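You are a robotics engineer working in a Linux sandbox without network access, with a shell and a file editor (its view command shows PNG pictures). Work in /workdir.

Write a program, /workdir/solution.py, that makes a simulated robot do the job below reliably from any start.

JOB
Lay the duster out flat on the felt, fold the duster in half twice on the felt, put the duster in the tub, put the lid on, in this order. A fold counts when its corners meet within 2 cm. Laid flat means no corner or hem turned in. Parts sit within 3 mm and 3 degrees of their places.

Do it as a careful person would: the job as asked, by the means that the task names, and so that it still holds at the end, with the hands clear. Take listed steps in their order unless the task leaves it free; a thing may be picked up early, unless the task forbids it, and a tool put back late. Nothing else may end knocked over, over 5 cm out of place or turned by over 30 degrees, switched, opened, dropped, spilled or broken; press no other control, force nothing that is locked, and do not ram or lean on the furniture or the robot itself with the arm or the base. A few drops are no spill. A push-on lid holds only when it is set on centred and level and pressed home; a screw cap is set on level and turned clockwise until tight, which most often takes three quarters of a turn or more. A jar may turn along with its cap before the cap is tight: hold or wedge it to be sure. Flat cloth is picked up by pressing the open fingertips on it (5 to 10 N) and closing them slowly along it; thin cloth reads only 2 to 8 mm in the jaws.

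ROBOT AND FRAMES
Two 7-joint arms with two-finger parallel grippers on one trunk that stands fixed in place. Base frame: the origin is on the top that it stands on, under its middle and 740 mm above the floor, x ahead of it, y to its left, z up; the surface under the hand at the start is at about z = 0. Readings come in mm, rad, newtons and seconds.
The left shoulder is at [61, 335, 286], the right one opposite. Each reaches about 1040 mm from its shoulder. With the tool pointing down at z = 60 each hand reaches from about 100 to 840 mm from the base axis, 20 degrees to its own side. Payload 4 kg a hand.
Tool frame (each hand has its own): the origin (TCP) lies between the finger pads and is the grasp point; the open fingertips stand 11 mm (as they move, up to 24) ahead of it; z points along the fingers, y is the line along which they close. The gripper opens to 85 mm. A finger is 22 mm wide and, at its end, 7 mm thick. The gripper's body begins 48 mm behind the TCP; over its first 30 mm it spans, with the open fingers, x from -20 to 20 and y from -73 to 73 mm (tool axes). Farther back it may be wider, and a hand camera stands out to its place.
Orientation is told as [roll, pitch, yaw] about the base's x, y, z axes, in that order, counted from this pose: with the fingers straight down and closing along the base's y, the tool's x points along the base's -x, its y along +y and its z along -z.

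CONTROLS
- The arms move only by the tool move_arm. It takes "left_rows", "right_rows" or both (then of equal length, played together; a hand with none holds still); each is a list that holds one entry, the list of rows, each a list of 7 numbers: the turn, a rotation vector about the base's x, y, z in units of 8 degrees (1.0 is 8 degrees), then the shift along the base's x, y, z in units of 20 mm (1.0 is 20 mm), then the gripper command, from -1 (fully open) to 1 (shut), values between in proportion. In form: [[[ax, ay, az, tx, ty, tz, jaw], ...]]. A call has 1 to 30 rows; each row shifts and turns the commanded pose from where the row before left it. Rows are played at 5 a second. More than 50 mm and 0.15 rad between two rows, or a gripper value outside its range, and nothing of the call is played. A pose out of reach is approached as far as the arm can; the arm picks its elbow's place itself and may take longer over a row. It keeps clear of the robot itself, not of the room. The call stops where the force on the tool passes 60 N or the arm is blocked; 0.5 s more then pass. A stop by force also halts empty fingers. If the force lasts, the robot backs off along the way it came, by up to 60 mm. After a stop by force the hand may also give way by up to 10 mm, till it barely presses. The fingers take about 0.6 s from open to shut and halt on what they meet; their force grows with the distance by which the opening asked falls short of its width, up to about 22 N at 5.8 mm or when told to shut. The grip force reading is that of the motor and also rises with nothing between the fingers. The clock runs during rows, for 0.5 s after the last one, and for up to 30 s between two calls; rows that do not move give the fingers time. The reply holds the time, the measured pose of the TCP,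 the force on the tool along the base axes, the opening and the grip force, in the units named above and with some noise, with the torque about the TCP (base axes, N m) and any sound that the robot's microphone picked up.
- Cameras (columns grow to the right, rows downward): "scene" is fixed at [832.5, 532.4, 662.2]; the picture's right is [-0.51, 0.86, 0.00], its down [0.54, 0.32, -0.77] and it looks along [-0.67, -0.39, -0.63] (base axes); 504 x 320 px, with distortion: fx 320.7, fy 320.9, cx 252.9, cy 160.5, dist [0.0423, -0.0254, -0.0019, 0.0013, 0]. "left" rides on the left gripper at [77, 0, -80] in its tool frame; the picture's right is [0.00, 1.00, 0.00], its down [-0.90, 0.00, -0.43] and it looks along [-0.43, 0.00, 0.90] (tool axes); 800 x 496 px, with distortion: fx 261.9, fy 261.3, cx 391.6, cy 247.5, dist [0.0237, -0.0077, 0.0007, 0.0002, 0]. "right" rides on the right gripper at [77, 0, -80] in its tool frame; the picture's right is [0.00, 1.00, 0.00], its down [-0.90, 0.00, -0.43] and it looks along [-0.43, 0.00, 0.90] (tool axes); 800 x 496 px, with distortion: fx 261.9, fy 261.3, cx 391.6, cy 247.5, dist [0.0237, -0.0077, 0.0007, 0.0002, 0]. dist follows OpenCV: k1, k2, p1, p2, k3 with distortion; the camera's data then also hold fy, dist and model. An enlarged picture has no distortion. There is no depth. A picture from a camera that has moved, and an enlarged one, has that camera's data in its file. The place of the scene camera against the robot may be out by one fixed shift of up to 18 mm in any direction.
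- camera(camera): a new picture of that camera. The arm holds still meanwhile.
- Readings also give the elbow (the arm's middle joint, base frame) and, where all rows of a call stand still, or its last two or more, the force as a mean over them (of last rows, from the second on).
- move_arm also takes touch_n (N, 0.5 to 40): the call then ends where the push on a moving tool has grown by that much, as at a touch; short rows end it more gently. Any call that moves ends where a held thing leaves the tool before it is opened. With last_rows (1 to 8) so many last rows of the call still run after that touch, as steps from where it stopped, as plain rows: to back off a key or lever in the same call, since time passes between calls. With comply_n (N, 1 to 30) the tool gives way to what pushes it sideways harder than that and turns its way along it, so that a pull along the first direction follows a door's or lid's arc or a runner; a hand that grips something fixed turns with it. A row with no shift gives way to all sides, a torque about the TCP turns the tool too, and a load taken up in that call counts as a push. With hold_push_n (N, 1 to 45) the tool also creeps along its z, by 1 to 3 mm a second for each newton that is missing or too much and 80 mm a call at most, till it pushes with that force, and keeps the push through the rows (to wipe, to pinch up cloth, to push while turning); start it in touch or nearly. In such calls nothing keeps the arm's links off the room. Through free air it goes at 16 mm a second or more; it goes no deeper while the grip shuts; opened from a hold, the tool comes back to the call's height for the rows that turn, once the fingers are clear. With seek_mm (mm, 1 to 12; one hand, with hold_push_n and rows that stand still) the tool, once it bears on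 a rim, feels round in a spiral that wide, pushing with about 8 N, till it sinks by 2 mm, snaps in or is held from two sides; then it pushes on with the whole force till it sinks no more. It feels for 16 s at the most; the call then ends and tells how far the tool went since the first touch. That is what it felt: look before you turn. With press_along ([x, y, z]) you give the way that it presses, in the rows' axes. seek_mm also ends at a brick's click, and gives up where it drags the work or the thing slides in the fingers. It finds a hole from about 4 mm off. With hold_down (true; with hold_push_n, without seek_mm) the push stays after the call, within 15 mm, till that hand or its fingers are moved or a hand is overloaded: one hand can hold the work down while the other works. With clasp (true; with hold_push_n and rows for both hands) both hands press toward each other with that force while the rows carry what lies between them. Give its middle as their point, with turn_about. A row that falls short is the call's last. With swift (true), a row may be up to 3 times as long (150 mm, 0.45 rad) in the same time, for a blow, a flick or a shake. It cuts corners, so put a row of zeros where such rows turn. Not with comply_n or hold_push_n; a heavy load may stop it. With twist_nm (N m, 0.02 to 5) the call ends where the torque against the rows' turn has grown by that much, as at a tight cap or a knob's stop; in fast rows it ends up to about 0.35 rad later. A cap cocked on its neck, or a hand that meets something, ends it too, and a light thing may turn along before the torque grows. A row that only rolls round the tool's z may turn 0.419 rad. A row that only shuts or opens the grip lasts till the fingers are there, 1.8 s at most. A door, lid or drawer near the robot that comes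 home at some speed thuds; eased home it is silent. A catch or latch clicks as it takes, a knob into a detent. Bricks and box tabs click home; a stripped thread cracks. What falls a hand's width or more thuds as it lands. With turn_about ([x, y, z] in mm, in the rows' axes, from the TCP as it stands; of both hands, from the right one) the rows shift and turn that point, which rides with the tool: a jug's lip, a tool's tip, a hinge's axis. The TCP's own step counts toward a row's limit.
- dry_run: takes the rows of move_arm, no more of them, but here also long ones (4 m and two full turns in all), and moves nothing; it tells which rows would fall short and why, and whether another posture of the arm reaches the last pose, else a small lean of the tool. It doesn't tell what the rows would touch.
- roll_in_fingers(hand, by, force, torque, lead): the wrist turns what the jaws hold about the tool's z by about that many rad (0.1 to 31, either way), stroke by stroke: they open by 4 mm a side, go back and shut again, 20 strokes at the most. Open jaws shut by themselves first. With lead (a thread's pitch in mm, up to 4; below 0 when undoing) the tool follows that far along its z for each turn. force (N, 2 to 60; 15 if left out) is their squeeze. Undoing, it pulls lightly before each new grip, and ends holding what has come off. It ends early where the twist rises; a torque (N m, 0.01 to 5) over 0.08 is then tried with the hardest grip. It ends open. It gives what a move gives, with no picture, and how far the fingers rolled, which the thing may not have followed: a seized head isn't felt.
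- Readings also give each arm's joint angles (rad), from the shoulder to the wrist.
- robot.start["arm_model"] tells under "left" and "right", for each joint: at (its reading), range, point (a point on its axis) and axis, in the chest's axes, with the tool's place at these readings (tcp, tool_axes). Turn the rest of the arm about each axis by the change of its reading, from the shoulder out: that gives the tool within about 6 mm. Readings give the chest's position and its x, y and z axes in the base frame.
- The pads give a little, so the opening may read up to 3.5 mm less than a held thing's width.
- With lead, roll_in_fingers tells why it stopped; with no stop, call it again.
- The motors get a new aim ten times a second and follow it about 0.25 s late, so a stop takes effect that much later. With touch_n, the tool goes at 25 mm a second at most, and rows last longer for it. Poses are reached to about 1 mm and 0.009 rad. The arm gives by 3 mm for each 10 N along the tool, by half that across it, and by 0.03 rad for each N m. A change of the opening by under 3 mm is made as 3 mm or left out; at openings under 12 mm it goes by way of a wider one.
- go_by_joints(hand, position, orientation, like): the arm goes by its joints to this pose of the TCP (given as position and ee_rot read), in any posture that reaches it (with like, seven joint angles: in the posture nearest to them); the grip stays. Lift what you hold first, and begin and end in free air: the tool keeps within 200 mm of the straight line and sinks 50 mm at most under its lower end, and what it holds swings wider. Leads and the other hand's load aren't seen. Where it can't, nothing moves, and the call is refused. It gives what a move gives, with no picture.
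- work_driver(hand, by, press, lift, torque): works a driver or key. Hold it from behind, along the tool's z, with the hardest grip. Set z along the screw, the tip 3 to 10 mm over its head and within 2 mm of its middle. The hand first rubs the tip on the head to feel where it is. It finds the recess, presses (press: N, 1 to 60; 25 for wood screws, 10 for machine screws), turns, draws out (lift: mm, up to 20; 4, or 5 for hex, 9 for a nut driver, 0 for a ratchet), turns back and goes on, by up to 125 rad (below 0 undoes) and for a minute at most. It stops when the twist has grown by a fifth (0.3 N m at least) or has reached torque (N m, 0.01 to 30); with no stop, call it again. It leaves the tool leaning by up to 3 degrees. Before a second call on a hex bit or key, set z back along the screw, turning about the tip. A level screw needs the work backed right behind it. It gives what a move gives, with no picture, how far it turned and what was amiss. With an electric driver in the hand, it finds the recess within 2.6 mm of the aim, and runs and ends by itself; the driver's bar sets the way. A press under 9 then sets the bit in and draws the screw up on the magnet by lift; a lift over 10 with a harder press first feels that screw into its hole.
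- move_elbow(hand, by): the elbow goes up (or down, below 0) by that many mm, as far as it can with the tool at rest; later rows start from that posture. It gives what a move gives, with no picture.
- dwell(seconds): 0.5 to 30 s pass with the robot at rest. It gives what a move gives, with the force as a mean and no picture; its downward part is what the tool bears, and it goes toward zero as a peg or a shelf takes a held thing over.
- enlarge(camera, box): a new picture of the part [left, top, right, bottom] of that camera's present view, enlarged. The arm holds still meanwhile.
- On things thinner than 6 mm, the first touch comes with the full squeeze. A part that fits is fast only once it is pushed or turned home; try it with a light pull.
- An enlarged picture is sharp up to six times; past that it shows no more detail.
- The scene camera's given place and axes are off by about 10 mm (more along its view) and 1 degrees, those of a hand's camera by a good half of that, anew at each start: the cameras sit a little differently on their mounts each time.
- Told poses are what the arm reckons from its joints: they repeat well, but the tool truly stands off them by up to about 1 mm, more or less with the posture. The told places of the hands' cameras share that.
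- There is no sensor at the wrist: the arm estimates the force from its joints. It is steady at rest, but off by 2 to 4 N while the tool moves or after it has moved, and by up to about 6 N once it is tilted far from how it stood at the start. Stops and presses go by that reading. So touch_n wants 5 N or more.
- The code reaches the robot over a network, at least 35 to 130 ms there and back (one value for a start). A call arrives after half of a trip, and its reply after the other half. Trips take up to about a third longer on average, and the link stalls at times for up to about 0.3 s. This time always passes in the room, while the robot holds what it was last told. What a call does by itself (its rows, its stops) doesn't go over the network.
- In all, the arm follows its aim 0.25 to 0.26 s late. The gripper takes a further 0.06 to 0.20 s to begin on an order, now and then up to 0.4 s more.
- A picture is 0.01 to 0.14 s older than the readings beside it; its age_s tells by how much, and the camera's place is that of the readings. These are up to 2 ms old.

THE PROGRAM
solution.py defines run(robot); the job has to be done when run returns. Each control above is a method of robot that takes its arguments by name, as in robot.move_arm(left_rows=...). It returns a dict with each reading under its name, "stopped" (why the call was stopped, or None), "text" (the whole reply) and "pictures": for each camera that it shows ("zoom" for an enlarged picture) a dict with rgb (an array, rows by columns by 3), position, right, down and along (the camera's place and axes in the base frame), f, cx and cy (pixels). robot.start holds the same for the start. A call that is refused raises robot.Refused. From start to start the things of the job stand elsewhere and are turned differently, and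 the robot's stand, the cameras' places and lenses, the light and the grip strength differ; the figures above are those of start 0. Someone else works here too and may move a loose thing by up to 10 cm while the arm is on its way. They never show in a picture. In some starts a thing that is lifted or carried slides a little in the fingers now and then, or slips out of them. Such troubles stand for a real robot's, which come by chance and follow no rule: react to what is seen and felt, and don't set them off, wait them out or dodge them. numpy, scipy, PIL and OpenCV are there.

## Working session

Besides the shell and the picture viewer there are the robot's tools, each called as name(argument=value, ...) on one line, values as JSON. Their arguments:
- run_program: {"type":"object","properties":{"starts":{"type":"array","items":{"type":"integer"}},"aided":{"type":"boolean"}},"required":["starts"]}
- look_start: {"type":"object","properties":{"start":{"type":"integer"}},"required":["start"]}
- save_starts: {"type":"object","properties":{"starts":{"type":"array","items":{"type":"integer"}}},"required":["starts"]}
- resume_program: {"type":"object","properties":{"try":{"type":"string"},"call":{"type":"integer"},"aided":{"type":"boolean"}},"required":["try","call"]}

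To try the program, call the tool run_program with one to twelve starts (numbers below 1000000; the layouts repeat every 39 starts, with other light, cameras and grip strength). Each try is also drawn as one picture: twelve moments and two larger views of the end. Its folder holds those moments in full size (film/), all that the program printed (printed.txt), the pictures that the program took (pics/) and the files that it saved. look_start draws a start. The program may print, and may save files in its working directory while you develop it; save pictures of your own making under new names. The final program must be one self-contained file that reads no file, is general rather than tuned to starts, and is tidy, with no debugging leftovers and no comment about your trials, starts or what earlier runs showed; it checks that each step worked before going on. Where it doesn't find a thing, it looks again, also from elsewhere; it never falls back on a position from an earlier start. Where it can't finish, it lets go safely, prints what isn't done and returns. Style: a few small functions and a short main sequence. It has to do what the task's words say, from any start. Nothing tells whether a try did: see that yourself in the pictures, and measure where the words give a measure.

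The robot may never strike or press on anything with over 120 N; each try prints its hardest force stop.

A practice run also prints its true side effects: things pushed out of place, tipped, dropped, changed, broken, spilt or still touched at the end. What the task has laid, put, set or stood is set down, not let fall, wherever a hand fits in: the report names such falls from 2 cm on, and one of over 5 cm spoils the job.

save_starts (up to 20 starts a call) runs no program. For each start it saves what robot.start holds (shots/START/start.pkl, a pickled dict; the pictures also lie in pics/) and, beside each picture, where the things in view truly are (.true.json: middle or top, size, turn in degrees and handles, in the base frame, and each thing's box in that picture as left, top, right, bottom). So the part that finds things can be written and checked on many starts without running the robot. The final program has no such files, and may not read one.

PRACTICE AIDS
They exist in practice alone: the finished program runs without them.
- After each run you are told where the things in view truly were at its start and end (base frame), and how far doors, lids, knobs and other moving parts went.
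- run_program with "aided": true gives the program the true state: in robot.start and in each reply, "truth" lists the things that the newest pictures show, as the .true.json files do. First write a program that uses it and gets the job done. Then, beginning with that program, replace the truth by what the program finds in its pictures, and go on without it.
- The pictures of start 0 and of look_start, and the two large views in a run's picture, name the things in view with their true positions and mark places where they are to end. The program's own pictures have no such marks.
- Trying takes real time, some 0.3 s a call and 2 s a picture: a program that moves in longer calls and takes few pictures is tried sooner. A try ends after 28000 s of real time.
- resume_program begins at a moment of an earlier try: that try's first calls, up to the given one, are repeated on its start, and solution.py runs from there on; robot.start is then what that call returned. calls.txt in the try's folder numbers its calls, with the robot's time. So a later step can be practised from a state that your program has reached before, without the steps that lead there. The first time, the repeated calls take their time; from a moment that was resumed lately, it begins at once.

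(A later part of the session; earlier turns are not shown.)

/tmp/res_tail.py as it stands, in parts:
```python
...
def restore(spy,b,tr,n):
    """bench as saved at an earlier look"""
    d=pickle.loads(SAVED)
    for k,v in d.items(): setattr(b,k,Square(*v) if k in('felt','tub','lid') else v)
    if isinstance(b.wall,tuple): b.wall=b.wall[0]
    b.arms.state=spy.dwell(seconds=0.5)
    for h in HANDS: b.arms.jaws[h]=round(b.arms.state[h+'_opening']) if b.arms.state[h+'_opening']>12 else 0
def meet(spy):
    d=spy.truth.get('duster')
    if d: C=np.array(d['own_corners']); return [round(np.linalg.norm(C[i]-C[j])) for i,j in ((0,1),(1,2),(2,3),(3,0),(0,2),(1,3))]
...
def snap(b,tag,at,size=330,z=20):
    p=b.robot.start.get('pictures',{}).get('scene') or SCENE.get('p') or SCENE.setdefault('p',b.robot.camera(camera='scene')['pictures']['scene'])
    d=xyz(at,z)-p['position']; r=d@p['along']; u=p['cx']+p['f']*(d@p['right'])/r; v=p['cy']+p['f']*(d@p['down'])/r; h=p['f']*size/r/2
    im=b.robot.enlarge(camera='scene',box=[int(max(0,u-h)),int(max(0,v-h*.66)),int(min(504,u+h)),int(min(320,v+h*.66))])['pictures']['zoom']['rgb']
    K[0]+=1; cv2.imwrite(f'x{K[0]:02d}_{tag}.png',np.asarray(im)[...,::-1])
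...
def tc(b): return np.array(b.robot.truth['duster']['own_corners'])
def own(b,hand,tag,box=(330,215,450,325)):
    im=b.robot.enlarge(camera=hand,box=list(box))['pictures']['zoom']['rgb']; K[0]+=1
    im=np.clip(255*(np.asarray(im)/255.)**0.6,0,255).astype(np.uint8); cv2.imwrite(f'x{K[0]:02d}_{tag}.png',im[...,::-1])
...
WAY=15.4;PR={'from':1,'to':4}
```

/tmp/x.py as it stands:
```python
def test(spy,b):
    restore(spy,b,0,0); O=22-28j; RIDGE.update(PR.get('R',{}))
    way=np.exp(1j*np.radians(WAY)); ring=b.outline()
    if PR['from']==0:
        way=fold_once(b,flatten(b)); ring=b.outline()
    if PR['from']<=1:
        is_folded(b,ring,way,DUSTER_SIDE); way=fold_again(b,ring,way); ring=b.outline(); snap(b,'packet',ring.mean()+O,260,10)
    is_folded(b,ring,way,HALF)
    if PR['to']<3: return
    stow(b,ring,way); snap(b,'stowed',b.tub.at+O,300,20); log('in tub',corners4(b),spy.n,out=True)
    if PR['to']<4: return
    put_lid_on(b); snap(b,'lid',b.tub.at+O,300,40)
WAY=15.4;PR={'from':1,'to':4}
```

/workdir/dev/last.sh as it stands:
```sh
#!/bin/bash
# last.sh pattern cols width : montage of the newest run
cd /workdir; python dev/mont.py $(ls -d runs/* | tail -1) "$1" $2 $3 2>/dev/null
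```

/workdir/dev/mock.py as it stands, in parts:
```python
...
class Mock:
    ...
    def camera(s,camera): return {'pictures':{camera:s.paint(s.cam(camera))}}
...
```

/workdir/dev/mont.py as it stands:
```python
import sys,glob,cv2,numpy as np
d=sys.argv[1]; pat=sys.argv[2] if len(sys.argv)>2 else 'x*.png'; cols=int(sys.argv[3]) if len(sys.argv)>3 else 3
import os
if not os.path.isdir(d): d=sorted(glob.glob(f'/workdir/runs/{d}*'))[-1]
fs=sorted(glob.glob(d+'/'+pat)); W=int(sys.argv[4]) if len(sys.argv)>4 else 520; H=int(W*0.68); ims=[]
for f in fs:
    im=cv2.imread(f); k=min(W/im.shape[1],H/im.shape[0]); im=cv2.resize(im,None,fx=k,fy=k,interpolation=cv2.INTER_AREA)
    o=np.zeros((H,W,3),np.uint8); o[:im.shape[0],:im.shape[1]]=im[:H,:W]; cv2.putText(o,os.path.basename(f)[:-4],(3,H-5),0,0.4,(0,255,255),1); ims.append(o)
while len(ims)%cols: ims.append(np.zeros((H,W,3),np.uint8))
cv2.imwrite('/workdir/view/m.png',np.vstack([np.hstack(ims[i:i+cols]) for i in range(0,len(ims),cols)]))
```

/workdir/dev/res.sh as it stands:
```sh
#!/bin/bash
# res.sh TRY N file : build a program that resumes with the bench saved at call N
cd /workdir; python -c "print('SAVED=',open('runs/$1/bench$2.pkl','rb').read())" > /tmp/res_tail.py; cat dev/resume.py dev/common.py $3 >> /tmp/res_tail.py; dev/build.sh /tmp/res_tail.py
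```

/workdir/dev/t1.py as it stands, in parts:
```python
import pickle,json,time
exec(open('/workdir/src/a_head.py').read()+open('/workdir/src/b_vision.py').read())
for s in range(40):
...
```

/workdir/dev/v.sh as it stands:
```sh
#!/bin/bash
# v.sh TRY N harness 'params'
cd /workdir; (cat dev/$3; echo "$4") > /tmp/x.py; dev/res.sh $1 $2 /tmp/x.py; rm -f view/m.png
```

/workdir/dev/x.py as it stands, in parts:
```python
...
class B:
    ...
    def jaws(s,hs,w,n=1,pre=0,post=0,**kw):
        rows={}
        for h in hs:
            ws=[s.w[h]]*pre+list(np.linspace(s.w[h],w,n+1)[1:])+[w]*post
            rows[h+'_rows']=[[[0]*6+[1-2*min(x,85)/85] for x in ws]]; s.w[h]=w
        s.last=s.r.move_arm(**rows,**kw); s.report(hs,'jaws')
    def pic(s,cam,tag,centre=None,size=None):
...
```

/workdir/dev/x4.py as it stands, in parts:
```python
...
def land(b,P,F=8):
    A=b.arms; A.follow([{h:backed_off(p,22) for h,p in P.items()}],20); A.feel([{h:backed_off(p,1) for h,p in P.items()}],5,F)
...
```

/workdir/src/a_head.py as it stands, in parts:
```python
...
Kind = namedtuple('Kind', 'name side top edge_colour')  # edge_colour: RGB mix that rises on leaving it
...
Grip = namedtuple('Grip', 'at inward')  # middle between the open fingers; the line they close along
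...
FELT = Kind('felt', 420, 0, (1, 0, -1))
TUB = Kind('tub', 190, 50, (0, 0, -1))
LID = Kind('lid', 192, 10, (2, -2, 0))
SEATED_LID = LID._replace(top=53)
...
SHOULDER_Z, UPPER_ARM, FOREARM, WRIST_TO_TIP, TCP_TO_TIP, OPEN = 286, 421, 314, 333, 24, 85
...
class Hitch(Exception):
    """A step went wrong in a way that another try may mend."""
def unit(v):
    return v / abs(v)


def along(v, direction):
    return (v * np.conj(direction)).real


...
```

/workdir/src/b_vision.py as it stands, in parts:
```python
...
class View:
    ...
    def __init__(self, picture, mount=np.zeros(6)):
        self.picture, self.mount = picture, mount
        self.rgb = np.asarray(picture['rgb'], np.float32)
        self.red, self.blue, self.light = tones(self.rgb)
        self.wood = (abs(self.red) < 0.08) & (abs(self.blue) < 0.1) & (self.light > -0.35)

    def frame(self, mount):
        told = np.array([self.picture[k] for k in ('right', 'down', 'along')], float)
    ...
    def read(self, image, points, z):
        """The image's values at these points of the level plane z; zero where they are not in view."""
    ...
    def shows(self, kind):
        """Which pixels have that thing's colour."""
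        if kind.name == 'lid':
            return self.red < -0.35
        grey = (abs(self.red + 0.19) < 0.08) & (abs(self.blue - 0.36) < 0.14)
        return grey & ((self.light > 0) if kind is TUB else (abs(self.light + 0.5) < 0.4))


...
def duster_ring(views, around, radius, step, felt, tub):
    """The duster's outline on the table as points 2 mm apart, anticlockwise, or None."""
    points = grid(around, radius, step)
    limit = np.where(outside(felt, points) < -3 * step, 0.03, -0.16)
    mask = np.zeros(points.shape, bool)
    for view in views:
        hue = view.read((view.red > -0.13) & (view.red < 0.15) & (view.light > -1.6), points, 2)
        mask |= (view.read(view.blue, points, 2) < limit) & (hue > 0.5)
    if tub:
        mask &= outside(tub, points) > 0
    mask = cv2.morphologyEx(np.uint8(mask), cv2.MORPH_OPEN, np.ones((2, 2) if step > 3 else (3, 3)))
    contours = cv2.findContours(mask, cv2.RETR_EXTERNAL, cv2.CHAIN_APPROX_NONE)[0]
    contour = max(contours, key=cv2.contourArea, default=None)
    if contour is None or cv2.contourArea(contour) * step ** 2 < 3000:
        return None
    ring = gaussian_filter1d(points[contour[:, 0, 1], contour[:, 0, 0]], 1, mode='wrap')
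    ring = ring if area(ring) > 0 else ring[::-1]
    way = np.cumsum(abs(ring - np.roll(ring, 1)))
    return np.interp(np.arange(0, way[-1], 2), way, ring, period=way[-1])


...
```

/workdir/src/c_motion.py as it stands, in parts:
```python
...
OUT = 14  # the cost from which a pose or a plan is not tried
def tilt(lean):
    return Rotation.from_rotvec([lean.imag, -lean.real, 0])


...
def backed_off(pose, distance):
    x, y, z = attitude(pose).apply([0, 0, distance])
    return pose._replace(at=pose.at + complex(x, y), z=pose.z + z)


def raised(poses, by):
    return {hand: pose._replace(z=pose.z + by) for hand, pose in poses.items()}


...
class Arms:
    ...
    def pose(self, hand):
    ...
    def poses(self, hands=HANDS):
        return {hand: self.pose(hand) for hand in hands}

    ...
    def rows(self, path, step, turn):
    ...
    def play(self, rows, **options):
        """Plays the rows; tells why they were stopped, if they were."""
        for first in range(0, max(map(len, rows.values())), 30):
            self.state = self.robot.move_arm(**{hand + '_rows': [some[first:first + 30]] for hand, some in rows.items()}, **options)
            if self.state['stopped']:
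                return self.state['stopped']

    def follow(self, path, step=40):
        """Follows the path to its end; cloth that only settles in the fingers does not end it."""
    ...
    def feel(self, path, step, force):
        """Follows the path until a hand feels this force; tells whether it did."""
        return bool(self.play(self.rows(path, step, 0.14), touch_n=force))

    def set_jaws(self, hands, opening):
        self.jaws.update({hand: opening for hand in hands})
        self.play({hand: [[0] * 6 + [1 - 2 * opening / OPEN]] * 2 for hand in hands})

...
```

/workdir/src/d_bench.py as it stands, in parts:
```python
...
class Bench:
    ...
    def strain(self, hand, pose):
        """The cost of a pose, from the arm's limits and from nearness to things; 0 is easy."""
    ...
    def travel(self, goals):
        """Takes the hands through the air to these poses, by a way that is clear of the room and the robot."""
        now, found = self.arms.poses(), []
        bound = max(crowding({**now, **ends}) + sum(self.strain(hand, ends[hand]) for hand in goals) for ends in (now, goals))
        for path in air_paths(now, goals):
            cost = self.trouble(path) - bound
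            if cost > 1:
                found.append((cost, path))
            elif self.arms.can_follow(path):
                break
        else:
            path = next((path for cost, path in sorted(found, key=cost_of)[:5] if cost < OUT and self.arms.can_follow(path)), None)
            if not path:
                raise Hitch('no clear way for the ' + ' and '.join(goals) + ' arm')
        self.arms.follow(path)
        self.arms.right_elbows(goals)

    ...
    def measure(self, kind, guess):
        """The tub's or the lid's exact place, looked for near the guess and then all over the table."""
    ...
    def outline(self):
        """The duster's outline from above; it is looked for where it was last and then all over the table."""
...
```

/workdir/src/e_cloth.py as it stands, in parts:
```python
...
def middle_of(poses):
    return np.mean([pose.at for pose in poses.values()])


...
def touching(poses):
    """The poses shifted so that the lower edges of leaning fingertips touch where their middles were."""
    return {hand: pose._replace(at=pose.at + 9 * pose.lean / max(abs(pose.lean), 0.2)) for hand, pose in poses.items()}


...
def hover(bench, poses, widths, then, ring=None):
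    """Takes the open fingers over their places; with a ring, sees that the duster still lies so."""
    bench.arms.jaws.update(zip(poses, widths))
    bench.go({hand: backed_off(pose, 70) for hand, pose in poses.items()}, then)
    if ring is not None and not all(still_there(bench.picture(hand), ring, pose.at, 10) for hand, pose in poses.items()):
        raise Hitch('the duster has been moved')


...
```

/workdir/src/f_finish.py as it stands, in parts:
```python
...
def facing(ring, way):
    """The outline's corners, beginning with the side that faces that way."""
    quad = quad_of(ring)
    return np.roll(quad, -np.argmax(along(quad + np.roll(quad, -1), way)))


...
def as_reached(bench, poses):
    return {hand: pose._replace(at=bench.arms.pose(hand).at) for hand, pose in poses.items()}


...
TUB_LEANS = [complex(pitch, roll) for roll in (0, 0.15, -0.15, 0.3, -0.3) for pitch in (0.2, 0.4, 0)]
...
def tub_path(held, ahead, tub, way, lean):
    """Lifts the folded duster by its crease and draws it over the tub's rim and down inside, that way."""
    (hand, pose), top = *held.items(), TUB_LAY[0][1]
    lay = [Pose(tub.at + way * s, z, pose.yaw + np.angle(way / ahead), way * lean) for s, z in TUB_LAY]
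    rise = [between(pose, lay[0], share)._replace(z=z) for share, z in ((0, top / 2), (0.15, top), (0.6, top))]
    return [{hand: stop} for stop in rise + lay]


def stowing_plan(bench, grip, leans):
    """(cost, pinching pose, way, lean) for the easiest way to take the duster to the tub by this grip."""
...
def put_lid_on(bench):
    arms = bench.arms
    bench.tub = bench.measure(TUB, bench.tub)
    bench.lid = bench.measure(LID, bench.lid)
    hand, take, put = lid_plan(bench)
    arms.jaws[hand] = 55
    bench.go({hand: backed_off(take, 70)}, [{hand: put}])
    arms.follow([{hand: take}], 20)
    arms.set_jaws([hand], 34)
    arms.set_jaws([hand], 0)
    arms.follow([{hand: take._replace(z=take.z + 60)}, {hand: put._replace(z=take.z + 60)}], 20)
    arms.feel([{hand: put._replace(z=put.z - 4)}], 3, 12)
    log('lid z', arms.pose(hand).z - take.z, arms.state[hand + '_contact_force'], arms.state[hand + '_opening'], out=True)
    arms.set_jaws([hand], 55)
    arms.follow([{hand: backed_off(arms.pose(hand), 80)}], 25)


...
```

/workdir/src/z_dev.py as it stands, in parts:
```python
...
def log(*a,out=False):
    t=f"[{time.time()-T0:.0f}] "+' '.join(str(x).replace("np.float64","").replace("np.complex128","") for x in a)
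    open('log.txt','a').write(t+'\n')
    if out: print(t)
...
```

View /workdir/runs/075_start2/film.png

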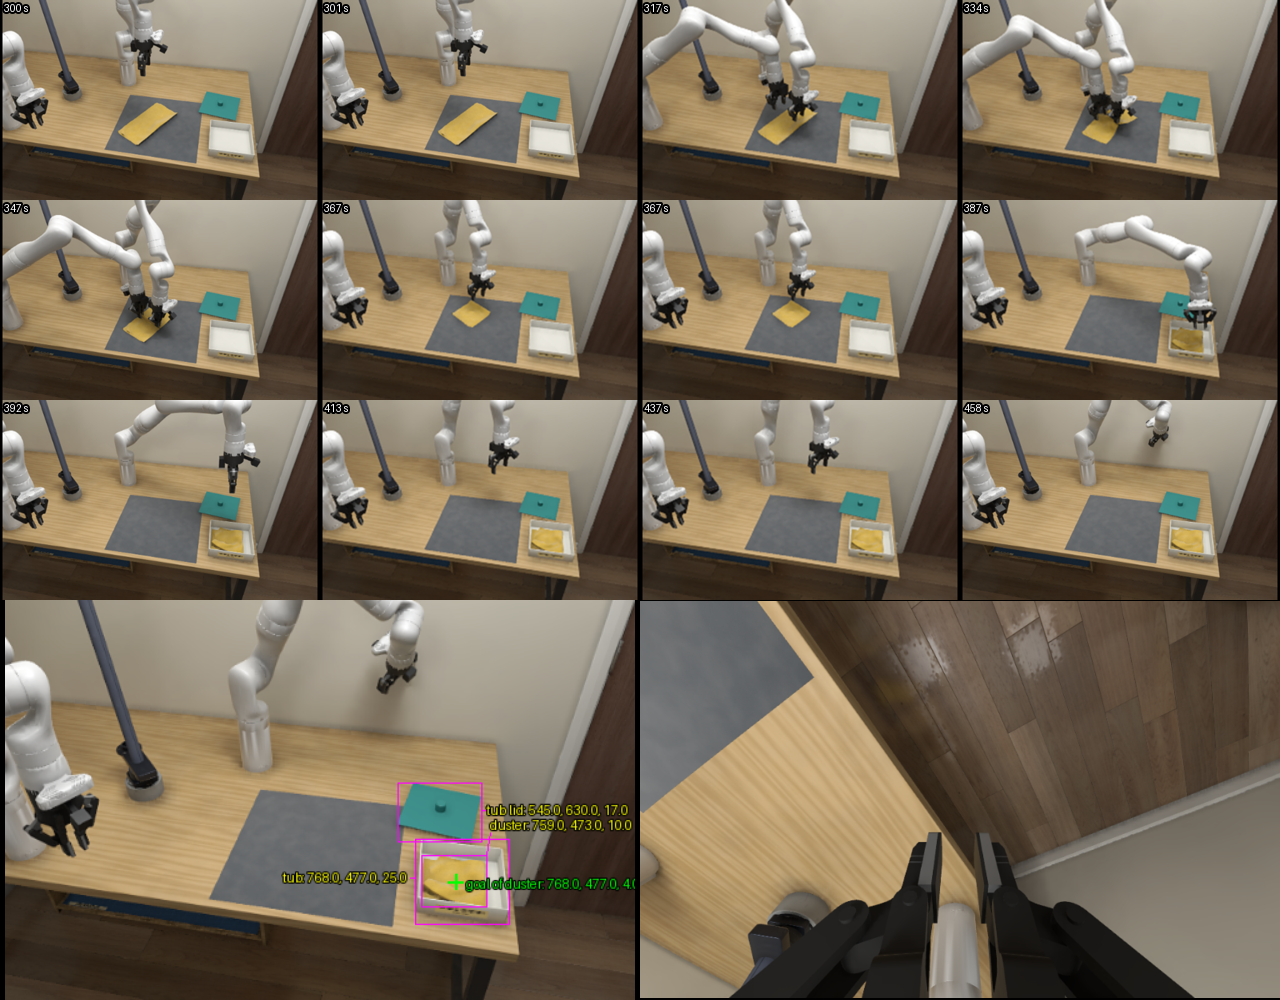

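```bash
cd /workdir; python - <<'EOF'
s=open('src/a_head.py').read()
s=s.replace("LID = Kind(","FULL_TUB = TUB._replace(name='tub with the duster')\nLID = Kind(",1)
open('src/a_head.py','w').write(s)
s=open('src/b_vision.py').read()
s=s.replace("""        self.wood = (abs(self.red) < 0.08) & (abs(self.blue) < 0.1) & (self.light > -0.35)
""","""        self.wood = (abs(self.red) < 0.08) & (abs(self.blue) < 0.1) & (self.light > -0.35)
        self.warm = (self.red > -0.13) & (self.red < 0.15) & (self.light > -1.6)
""")
s=s.replace("""        return grey & ((self.light > 0) if kind is TUB else (abs(self.light + 0.5) < 0.4))
""","""        if kind is FELT:
            return grey & (abs(self.light + 0.5) < 0.4)
        return grey & (self.light > 0) | (kind is FULL_TUB) & self.warm & (self.blue < -0.16)
""")
s=s.replace("""        hue = view.read((view.red > -0.13) & (view.red < 0.15) & (view.light > -1.6), points, 2)
        mask |= (view.read(view.blue, points, 2) < limit) & (hue > 0.5)
""","""        mask |= (view.read(view.blue, points, 2) < limit) & (view.read(view.warm, points, 2) > 0.5)
""")
open('src/b_vision.py','w').write(s)
s=open('src/d_bench.py').read()
s=s.replace("""        now, found = self.arms.poses(), []
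""","""        now, found = self.arms.poses(), []
        if max(self.strain(hand, goal) for hand, goal in goals.items()) > 2 * OUT:
            raise Hitch('there is no room for the arm')
""")
open('src/d_bench.py','w').write(s)
s=open('src/f_finish.py').read()
s=s.replace("""    bench.tub = bench.measure(TUB, bench.tub)
    bench.lid""","""    bench.tub = bench.measure(FULL_TUB, bench.tub)
    bench.lid""")
open('src/f_finish.py','w').write(s)
EOF
sed -n 186,200p runs/075_start2/calls.txt | paste - - -; ls runs/075_start2/*.pkl
cat > dev/x7.py <<'EOF'
def test(spy,b):
    restore(spy,b,0,0); ring=b.outline(); A=b.arms; O=22-28j; c=ring.mean()
    quad=facing(ring,np.exp(1j*np.radians(WAY))); ahead=-1j*unit(quad[1]-quad[0]); D,W=PR['D'],PR['D']+PR['out']
    C=tc(b)@[1,1j,0]; sp=1j*ahead*np.sign(along(c-C.mean(),1j*ahead))
    _,P,way,lean=stowing_plan(b,Grip(quad[:2].mean()-ahead*(D-W/2)+sp*PR['side'],-ahead),TUB_LEANS); (h,p),=touching(P).items()
    def st(t,w,o,pic=None):
        if pic: snap(b,t,pic[0]+O,*pic[1:])
        else: b.robot.camera(camera='scene')
        C=tc(b); Z=C@[1,1j,0]; Q=(Z-o)/w
        log(t,' '.join(f"{N[i]}({Q[i].real:.0f},{Q[i].imag:.0f},z{C[i,2]:.0f})" for i in np.argsort(N)[::-1]),'max',max(meet(b.robot)),A.state[h+'_opening'],round(A.pose(h).z,1),A.state[h+'_contact_force'][2],np.round(np.array(A.state[h+'_ft_torque'][:2])@[1,1j]/w,2),out=True)
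    T={h:p._replace(lean=p.lean-PR['tilt']*ahead)}; hover(b,T,[W],()); st('before',ahead,c)
    land(b,T); now=W; k=0
    for w,tl in PR['seq']:
        n=int((now-w)//4.5)+1; rows=[]; dt=np.degrees(tl)/8/n; ax=tilt(-ahead).as_rotvec()
        for x in [now]*(6 if now==W else 0): rows.append([0,0,0,0.006*(-1)**len(rows),0,0,1-2*x/OPEN])
        sh=-ahead*((now-w)/2*PR.get('creep',0.93)+24*tl)/n/20
        for x in np.linspace(now,w,n+1)[1:]: rows.append([*(ax*dt),sh.real,sh.imag,0,1-2*x/OPEN])
        for x in [w,w]: rows.append([0,0,0,0.006*(-1)**len(rows),0,0,1-2*x/OPEN])
        A.play({h:rows},hold_push_n=PR['F']); A.jaws[h]=now=w; st(f'w{w}',ahead,c); own(b,h,f'w{w}',(300,190,480,330))
    path=tub_path(as_reached(b,{h:p}),ahead,b.tub,way,lean)
    A.follow(path[:4],25); st('hang',way,middle_of(A.poses([h])),(middle_of(A.poses([h])),280,100)); own(b,h,'hang',(300,190,480,330))
    A.follow(path[4:],18); A.set_jaws([h],30); A.follow([raised(A.poses([h]),90)],20); st('free',way,b.tub.at,(b.tub.at,300,20))
    if PR.get('lid'): put_lid_on(b); snap(b,'lid',b.tub.at+O,300,40)
EOF
dev/v.sh 075_start2 25 x7.py "WAY=105;N=['Ti','To','Bo','Bi'];PR=dict(D=52,out=8,side=0,F=10,tilt=0.05,seq=((35,0),(18,0),(0,0)),lid=1)"
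```

```text
186 357.3 s dry_run	187 363.4 s move_arm	188 363.5 s enlarge
189 363.8 s enlarge	190 364.1 s dry_run	191 367.0 s move_arm
192 367.1 s camera	193 368.4 s move_arm	194 370.1 s move_arm
195 375.7 s move_arm	196 380.1 s move_arm	197 383.8 s move_arm
198 385.1 s move_arm	199 386.8 s move_arm	200 387.0 s enlarge
runs/075_start2/bench25.pkl
runs/075_start2/bench4.pkl
runs/075_start2/rec.pkl
```

resume_program(try="075_start2", call=188, aided=true)

```text
start 2: the program ran to its end; ended at 370 s after 7 calls; force stops 0; side effects: none; picture: runs/076_start2/film.png
truly, at the start (base frame, mm): duster middle [199.0, 77.0, 17.0], its own corners [[311.0, 62.0, 5.0], [261.0, -10.0, 6.0], [125.0, 131.0, 1.0], [252.0, 153.0, 4.0]], 29% lying open; felt top [474.0, 276.0, 0.0], turned 45.0 degrees; duster tub top [768.0, 477.0, 4.0], turned 46.0 degrees; tub middle [768.0, 477.0, 25.0], turned 46.0 degrees; tub lid middle [545.0, 630.0, 17.0], turned -54.0 degrees
truly, at the end (base frame, mm): duster middle [387.0, 284.0, 3.0], its own corners [[331.0, 204.0, 3.0], [332.0, 204.0, 5.0], [332.0, 205.0, 1.0], [337.0, 202.0, 1.0]], 27% lying open; felt top [474.0, 276.0, 0.0], turned 45.0 degrees; duster tub top [768.0, 477.0, 4.0], turned 46.0 degrees; tub middle [768.0, 477.0, 25.0], turned 46.0 degrees; tub lid middle [545.0, 630.0, 17.0], turned -54.0 degrees
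[96] before To(-70,70,z5) Ti(-70,71,z3) Bo(-69,70,z1) Bi(-73,66,z1) max 7 60.5 69.9 2.7 (-0.17+0.02j)
[96] EXC NameError("name 'land' is not defined") [('test', 1319)]
[96] end t 370.1 calls 7 [(0.26)]
```

```bash
cd /workdir; dev/last.sh 'x*.png' 4 380
```

```text
(no output)
```

View /workdir/view/m.png

```text
The path /workdir/view/m.png does not exist. Please provide a valid path.
```

```bash
cd /workdir; cat >> dev/common.py <<'EOF'
def land(b,P,F=8):
    A=b.arms; A.follow([{h:backed_off(p,22) for h,p in P.items()}],20); A.feel([{h:backed_off(p,1) for h,p in P.items()}],5,F)
EOF
dev/v.sh 075_start2 25 x7.py "WAY=105;N=['Ti','To','Bo','Bi'];PR=dict(D=52,out=8,side=0,F=10,tilt=0.05,seq=((35,0),(18,0),(0,0)),lid=1)"
```

```text
(no output)
```

resume_program(try="075_start2", call=188, aided=true)

```text
start 2: the program ran to its end; ended at 421 s after 42 calls; force stops 0; side effects: none; picture: runs/077_start2/film.png
truly, at the start (base frame, mm): duster middle [199.0, 77.0, 17.0], its own corners [[311.0, 62.0, 5.0], [261.0, -10.0, 6.0], [125.0, 131.0, 1.0], [252.0, 153.0, 4.0]], 29% lying open; felt top [474.0, 276.0, 0.0], turned 45.0 degrees; duster tub top [768.0, 477.0, 4.0], turned 46.0 degrees; tub middle [768.0, 477.0, 25.0], turned 46.0 degrees; tub lid middle [545.0, 630.0, 17.0], turned -54.0 degrees
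truly, at the end (base frame, mm): duster middle [769.0, 478.0, 8.0], its own corners [[672.0, 478.0, 9.0], [675.0, 473.0, 10.0], [671.0, 477.0, 5.0], [672.0, 477.0, 6.0]], 26% lying open; felt top [474.0, 276.0, 0.0], turned 45.0 degrees; duster tub top [768.0, 477.0, 4.0], turned 46.0 degrees; tub middle [768.0, 477.0, 25.0], turned 46.0 degrees; tub lid middle [577.0, 677.0, 17.0], turned -51.0 degrees
[7] before To(-70,70,z5) Ti(-70,71,z3) Bo(-69,70,z1) Bi(-73,66,z1) max 7 60.5 70.0 2.7 (-0.16+0.06j)
[17] w35 To(-65,69,z6) Ti(-66,69,z3) Bo(-64,68,z1) Bi(-68,64,z1) max 8 35.2 0.0 8.8 (0.05-0.02j)
[24] w18 To(-65,69,z6) Ti(-65,69,z3) Bo(-64,68,z1) Bi(-68,64,z1) max 8 18.5 1.3 9.5 (0.01+0.18j)
[34] w0 To(-71,67,z6) Ti(-70,69,z3) Bo(-68,68,z1) Bi(-72,64,z1) max 6 8.8 2.0 10.7 (0.09+0.3j)
[50] hang To(-13,59,z48) Ti(-13,63,z48) Bo(-1,58,z39) Bi(-2,59,z44) max 16 6.4 151.3 1.9 (-0.5+0.07j)
[69] free To(-67,63,z10) Ti(-66,69,z9) Bo(-67,69,z5) Bi(-66,68,z6) max 8 30.4 106.0 -0.6 0.07j
[85] lid z 38.08397562108502 [1.0, -0.4, 2.2] 0.0
[87] end t 420.5 calls 42 [(0.26)]
```

```bash
cd /workdir; dev/last.sh 'x*.png' 4 380
```

```text
(no output)
```

View /workdir/view/m.png

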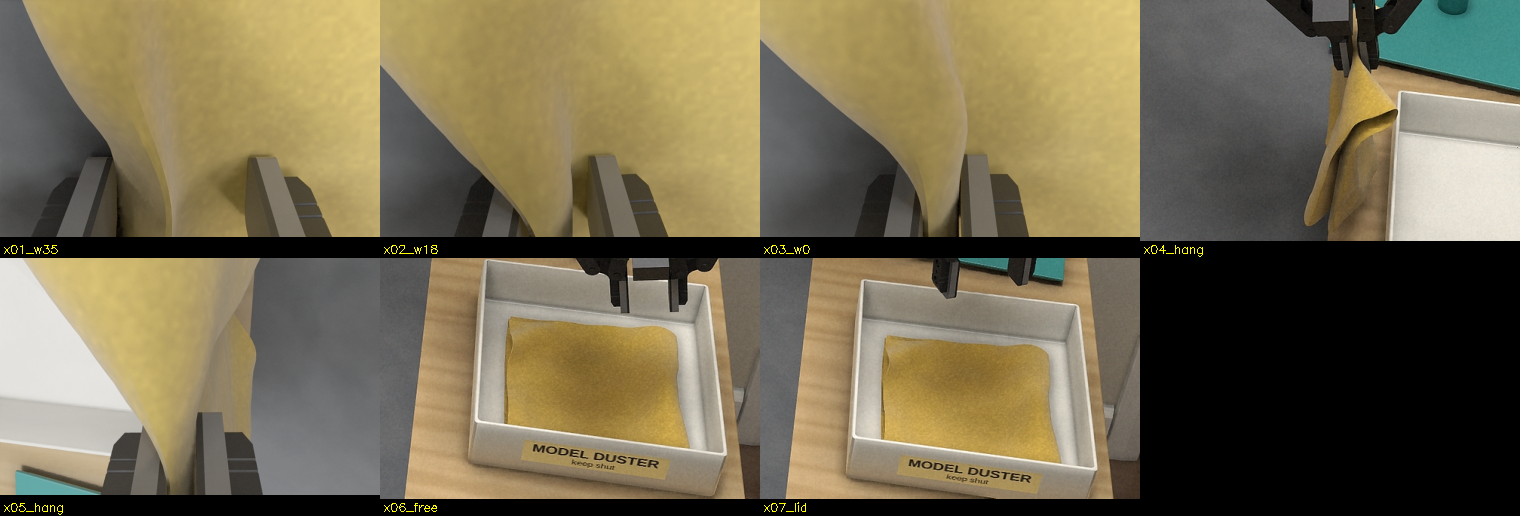

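```bash
cd /workdir && wc -l src/* && cat src/a_head.py src/b_vision.py
```

```text
   63 src/a_head.py
  197 src/b_vision.py
  202 src/c_motion.py
  188 src/d_bench.py
  286 src/e_cloth.py
  263 src/f_finish.py
   82 src/z_dev.py
 1281 total
"""Spread the duster on the felt, fold it twice, put it in the tub and put the lid on.

Places and directions on the table are complex numbers (x + iy, mm, base frame); angles are in rad.
"""
from collections import namedtuple
from itertools import permutations, product

import cv2
import numpy as np
from scipy.ndimage import gaussian_filter1d, maximum_filter1d
from scipy.optimize import least_squares
from scipy.spatial.transform import Rotation

Square = namedtuple('Square', 'at axis side')
Kind = namedtuple('Kind', 'name side top edge_colour')  # edge_colour: RGB mix that rises on leaving it
Pose = namedtuple('Pose', 'at z yaw lean')  # of the shut fingertips; lean points the way they slant
Grip = namedtuple('Grip', 'at inward')  # middle between the open fingers; the line they close along
Corner = namedtuple('Corner', 'at inward angle blunt index')
Lay = namedtuple('Lay', 'length run behind spots')  # what hangs; how far it is drawn; hands to its middle; (cost, middle, way)s
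Move = namedtuple('Move', 'grips ahead lay')  # ahead points from the cloth to the side that it is held by

FELT = Kind('felt', 420, 0, (1, 0, -1))
TUB = Kind('tub', 190, 50, (0, 0, -1))
FULL_TUB = TUB._replace(name='tub with the duster')
LID = Kind('lid', 192, 10, (2, -2, 0))
SEATED_LID = LID._replace(top=53)
DUSTER_SIDE = 297
FELT_TO_WALL = 540
QUARTERS = 1j ** np.arange(4)

HANDS = ('left', 'right')
OTHER = {'left': 'right', 'right': 'left'}
SHOULDER = {'left': 61 + 335j, 'right': 61 - 335j}
SHOULDER_Z, UPPER_ARM, FOREARM, WRIST_TO_TIP, TCP_TO_TIP, OPEN = 286, 421, 314, 333, 24, 85
MAST = -12 + 0j


class Hitch(Exception):
    """A step went wrong in a way that another try may mend."""


def unit(v):
    return v / abs(v)


def along(v, direction):
    return (v * np.conj(direction)).real


def xyz(at, z):
    return np.stack(np.broadcast_arrays(np.real(at), np.imag(at), z), -1).astype(float)


def grid(centre, half, step, axis=1):
    line = np.arange(-half, half + step / 2, step)
    return centre + axis * (line[None, :] + 1j * line[:, None])


def outside(square, points):
    """How far the points lie outside the square; below zero inside it."""
    local = (points - square.at) / square.axis
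    return np.maximum(abs(local.real), abs(local.imag)) - square.side / 2


# ---------------------------------------------------------------- pictures

class View:
    """A picture with its camera's geometry; `mount` corrects the camera's told place and axes."""

    def __init__(self, picture, mount=np.zeros(6)):
        self.picture, self.mount = picture, mount
        self.rgb = np.asarray(picture['rgb'], np.float32)
        self.red, self.blue, self.light = tones(self.rgb)
        self.wood = (abs(self.red) < 0.08) & (abs(self.blue) < 0.1) & (self.light > -0.35)
        self.warm = (self.red > -0.13) & (self.red < 0.15) & (self.light > -1.6)

    def frame(self, mount):
        told = np.array([self.picture[k] for k in ('right', 'down', 'along')], float)
        axes = Rotation.from_rotvec(mount[3:] / 1000).as_matrix() @ told
        return np.array(self.picture['position']) + mount[:3] @ told, axes

    def rays(self, points, z):
        place, axes = self.frame(self.mount)
        return (xyz(points, z) - place) @ axes.T

    def landing(self, rays, z, mount):
        place, axes = self.frame(mount)
        ways = rays @ axes
        hits = place + ways * ((z - place[2]) / ways[:, 2])[:, None]
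        return hits[:, 0] + 1j * hits[:, 1]

    def read(self, image, points, z):
        """The image's values at these points of the level plane z; zero where they are not in view."""
        lens, rays = self.picture, self.rays(points, z)
        x, y = (rays[..., i] / np.maximum(rays[..., 2], 1) for i in (0, 1))
        k1, k2, p1, p2 = lens.get('dist', np.zeros(5))[:4]
        r2 = x * x + y * y
        radial = 1 + k1 * r2 + k2 * r2 * r2
        u = lens['cx'] + lens['f'] * (x * radial + 2 * p1 * x * y + p2 * (r2 + 2 * x * x))
        v = lens['cy'] + lens.get('fy', lens['f']) * (y * radial + 2 * p2 * x * y + p1 * (r2 + 2 * y * y))
        u[r2 > 3.5] = -9
        return cv2.remap(np.float32(image), np.float32(u), np.float32(v), cv2.INTER_LINEAR)

    def shows(self, kind):
        """Which pixels have that thing's colour."""
        if kind.name == 'lid':
            return self.red < -0.35
        grey = (abs(self.red + 0.19) < 0.08) & (abs(self.blue - 0.36) < 0.14)
        if kind is FELT:
            return grey & (abs(self.light + 0.5) < 0.4)
        return grey & (self.light > 0) | (kind is FULL_TUB) & self.warm & (self.blue < -0.16)


def tones(rgb):
    """Log redness, blueness and lightness of each pixel, counted from those of the wooden top."""
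    log = np.log(cv2.GaussianBlur(rgb, (0, 0), 0.7) + 4)
    tone = np.dstack([log[..., 0] - log[..., 1], log[..., 2] - log[..., 1], log[..., 1]])
    sample, wood = tone[::4, ::4].reshape(-1, 3), np.array([0.19, -0.37, 5.1])
    for spread in (0.15, 0.1, 0.07):
        like = sample[(abs(sample - wood) < [spread, spread, 0.4]).all(1)]
        if len(like) > 100:
            wood = np.median(like, 0)
    return np.moveaxis(tone - wood.astype(np.float32), -1, 0)


def search(views, kind, around, radius):
    """The square of that kind that fits the views best, to some mm, or None."""
    step = 6
    points = grid(around, radius + kind.side * 0.7, step)
    votes = sum(view.read(view.shows(kind) - (1.0 * view.wood if kind is FELT else 0.5 * ~view.shows(kind)), points, kind.top)
                for view in views)
    size, box = len(points), round(kind.side / step) | 1
    middle, found = (size - 1) / 2, []
    for degrees in range(0, 90, 2):
        turned = cv2.warpAffine(votes, cv2.getRotationMatrix2D((middle, middle), degrees, 1), (size, size))
        inner, outer = (cv2.boxFilter(turned, -1, (n, n), normalize=False, borderType=cv2.BORDER_CONSTANT)
                        for n in (box, box + 8))
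        _, score, _, (col, row) = cv2.minMaxLoc(2 * inner - outer)
        axis = np.exp(1j * np.radians(degrees))
        found.append((score, Square(around + axis * step * complex(col - middle, row - middle), axis, kind.side)))
    score, square = max(found, key=lambda entry: entry[0])
    return square if score > 0.3 * box * box else None


def edge_rays(view, kind, square, span):
    """Camera rays to the colour edges near the square's sides, and the side that each belongs to."""
    offsets = np.arange(-span - 2, span + 2.1, 0.5)
    sides = np.repeat(QUARTERS, 40)
    feet = square.side * (0.5 + 1j * np.tile(np.linspace(-0.46, 0.46, 40), 4))
    points = square.at + square.axis * sides[:, None] * (feet[:, None] + offsets)
    profile = view.read(view.rgb @ np.float32(kind.edge_colour), points, kind.top)
    in_view = view.read(view.light > -1.2, points, kind.top)[:, :len(offsets) // 2 + 4].min(1) > 0.9
    slope = gaussian_filter1d(profile, 1.5, axis=1, order=1)
    rows, peak = np.arange(len(feet)), slope[:, 3:-3].argmax(1) + 3
    before, top, after = (slope[rows, peak + k] for k in (-1, 0, 1))
    shift = 0.5 * np.clip((before - after) / np.minimum(2 * (before - 2 * top + after), -1e-6), -1, 1)
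    good = in_view & (top > 3)
    return view.rays(points[rows, peak] + square.axis * sides * shift, kind.top)[good], sides[good]


def refine(views, kind, square, calibrate=False):
    """Fits the square to its edges: with its apparent size, or else with the camera's mount. None if unseen."""
    for span in (16, 7, 3):
        edges = [edge_rays(view, kind, square, span) for view in views]

        def misses(x):
            mount = x[3:] if calibrate else views[0].mount
            side = kind.side if calibrate else x[3]
            gaps = [along(view.landing(rays, kind.top, mount) - complex(*x[:2]), sides * np.exp(1j * x[2])) - side / 2
                    for view, (rays, sides) in zip(views, edges)]
            softened = np.arcsinh(np.concatenate(gaps) * 9 / span) * span / 9
            return np.r_[softened, x[3:] / 8 if calibrate else (side - kind.side) / 20]

        start = [square.at.real, square.at.imag, np.angle(square.axis), *(views[0].mount if calibrate else [square.side])]
        fit = least_squares(misses, start, x_scale='jac')
        square = Square(complex(*fit.x[:2]), np.exp(1j * fit.x[2]), kind.side if calibrate else fit.x[3])
        for view in views if calibrate else ():
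            view.mount = fit.x[3:]
    return square if (abs(fit.fun) < 0.6).sum() > 50 * len(views) else None


def duster_ring(views, around, radius, step, felt, tub):
    """The duster's outline on the table as points 2 mm apart, anticlockwise, or None."""
    points = grid(around, radius, step)
    limit = np.where(outside(felt, points) < -3 * step, 0.03, -0.16)
    mask = np.zeros(points.shape, bool)
    for view in views:
        mask |= (view.read(view.blue, points, 2) < limit) & (view.read(view.warm, points, 2) > 0.5)
    if tub:
        mask &= outside(tub, points) > 0
    mask = cv2.morphologyEx(np.uint8(mask), cv2.MORPH_OPEN, np.ones((2, 2) if step > 3 else (3, 3)))
    contours = cv2.findContours(mask, cv2.RETR_EXTERNAL, cv2.CHAIN_APPROX_NONE)[0]
    contour = max(contours, key=cv2.contourArea, default=None)
    if contour is None or cv2.contourArea(contour) * step ** 2 < 3000:
        return None
    ring = gaussian_filter1d(points[contour[:, 0, 1], contour[:, 0, 0]], 1, mode='wrap')
    ring = ring if area(ring) > 0 else ring[::-1]
    way = np.cumsum(abs(ring - np.roll(ring, 1)))
    return np.interp(np.arange(0, way[-1], 2), way, ring, period=way[-1])


def area(ring):
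    return (np.conj(ring) * np.roll(ring, -1)).imag.sum() / 2



def corners_of(ring):
    """The outline's jutting corners in their order; blunt is how much of the tip is missing."""
    turn = np.angle((np.roll(ring, -12) - ring) / (ring - np.roll(ring, 12)))
    corners = []
    for index in np.flatnonzero((turn > 0.5) & (turn == maximum_filter1d(turn, 19, mode='wrap'))):
        near = np.roll(ring, -index)
        before, after = near[-13:-5].mean(), near[6:14].mean()
        back, forth = unit(near[-23:-15].mean() - before), unit(near[16:24].mean() - after)
        angle = np.angle(back / forth) % (2 * np.pi)
        if 0.2 < angle < 2.7:
            inward = unit(back + forth)
            tip = min(near[np.arange(-8, 9)], key=lambda point: along(point, inward))
            corners.append(Corner(tip, inward, angle, along(tip - crossing(before, back, after, forth), inward), index))
    return corners


def sides_of(ring, corners):
    """(corner, next corner, how far the outline between them strays from straight) all round."""
    for a, b in zip(corners, corners[1:] + corners[:1]):
        if a is not b:
            points = np.roll(ring, -a.index)[:(b.index - a.index) % len(ring)]
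            yield a, b, abs(along(points - a.at, 1j * unit(b.at - a.at))).max()


def quad_of(ring):
    """Where the lines along the four sides of a roughly oblong outline meet, anticlockwise, a longest side first."""
    box = cv2.boxPoints(cv2.minAreaRect(np.float32(np.c_[ring.real, ring.imag]))) @ [1, 1j]
    ends = sorted(np.argmin(abs(ring - corner)) for corner in box)
    lines = []
    for first, last in zip(ends, ends[1:] + [ends[0] + len(ring)]):
        stretch = np.take(ring, np.linspace(first, last + 1, 40).astype(int), mode='wrap')
        lines.append((stretch[5:20].mean(), stretch[20:35].mean() - stretch[5:20].mean()))
    quad = np.array([crossing(*lines[k - 1], *lines[k]) for k in range(4)])
    return np.roll(quad, -np.argmax(abs(np.roll(quad, -1) - quad)))


def crossing(point, way, other_point, other_way):
    return point + way * along(other_point - point, 1j * other_way) / (along(way, 1j * other_way) or 1e-9)


def tip_toward(ring, way):
    """How far the outline reaches that way from its middle, and how wide it is 8 and 16 mm short of there."""
    local = (ring - ring.mean()) / way
    reach = local.real.max()
    return reach, np.ptp(local.imag[local.real > reach - 8]), np.ptp(local.imag[local.real > reach - 16])


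def still_there(view, ring, near, slack):
    """Whether the duster's outline near that place is still where the ring has it."""
    outward = -1j * unit(np.roll(ring, -3) - np.roll(ring, 3))
    points = (ring + outward * np.array([[-slack], [slack]]))[:, abs(ring - near) < 80]
    inner, outer = view.read(view.blue < -0.16, points, 2) > 0.5
    clear = view.read(view.light > -1, points, 2).min(0) > 0.9
    return ((~inner | outer) & clear).sum() <= 0.4 * clear.sum() + 2
```

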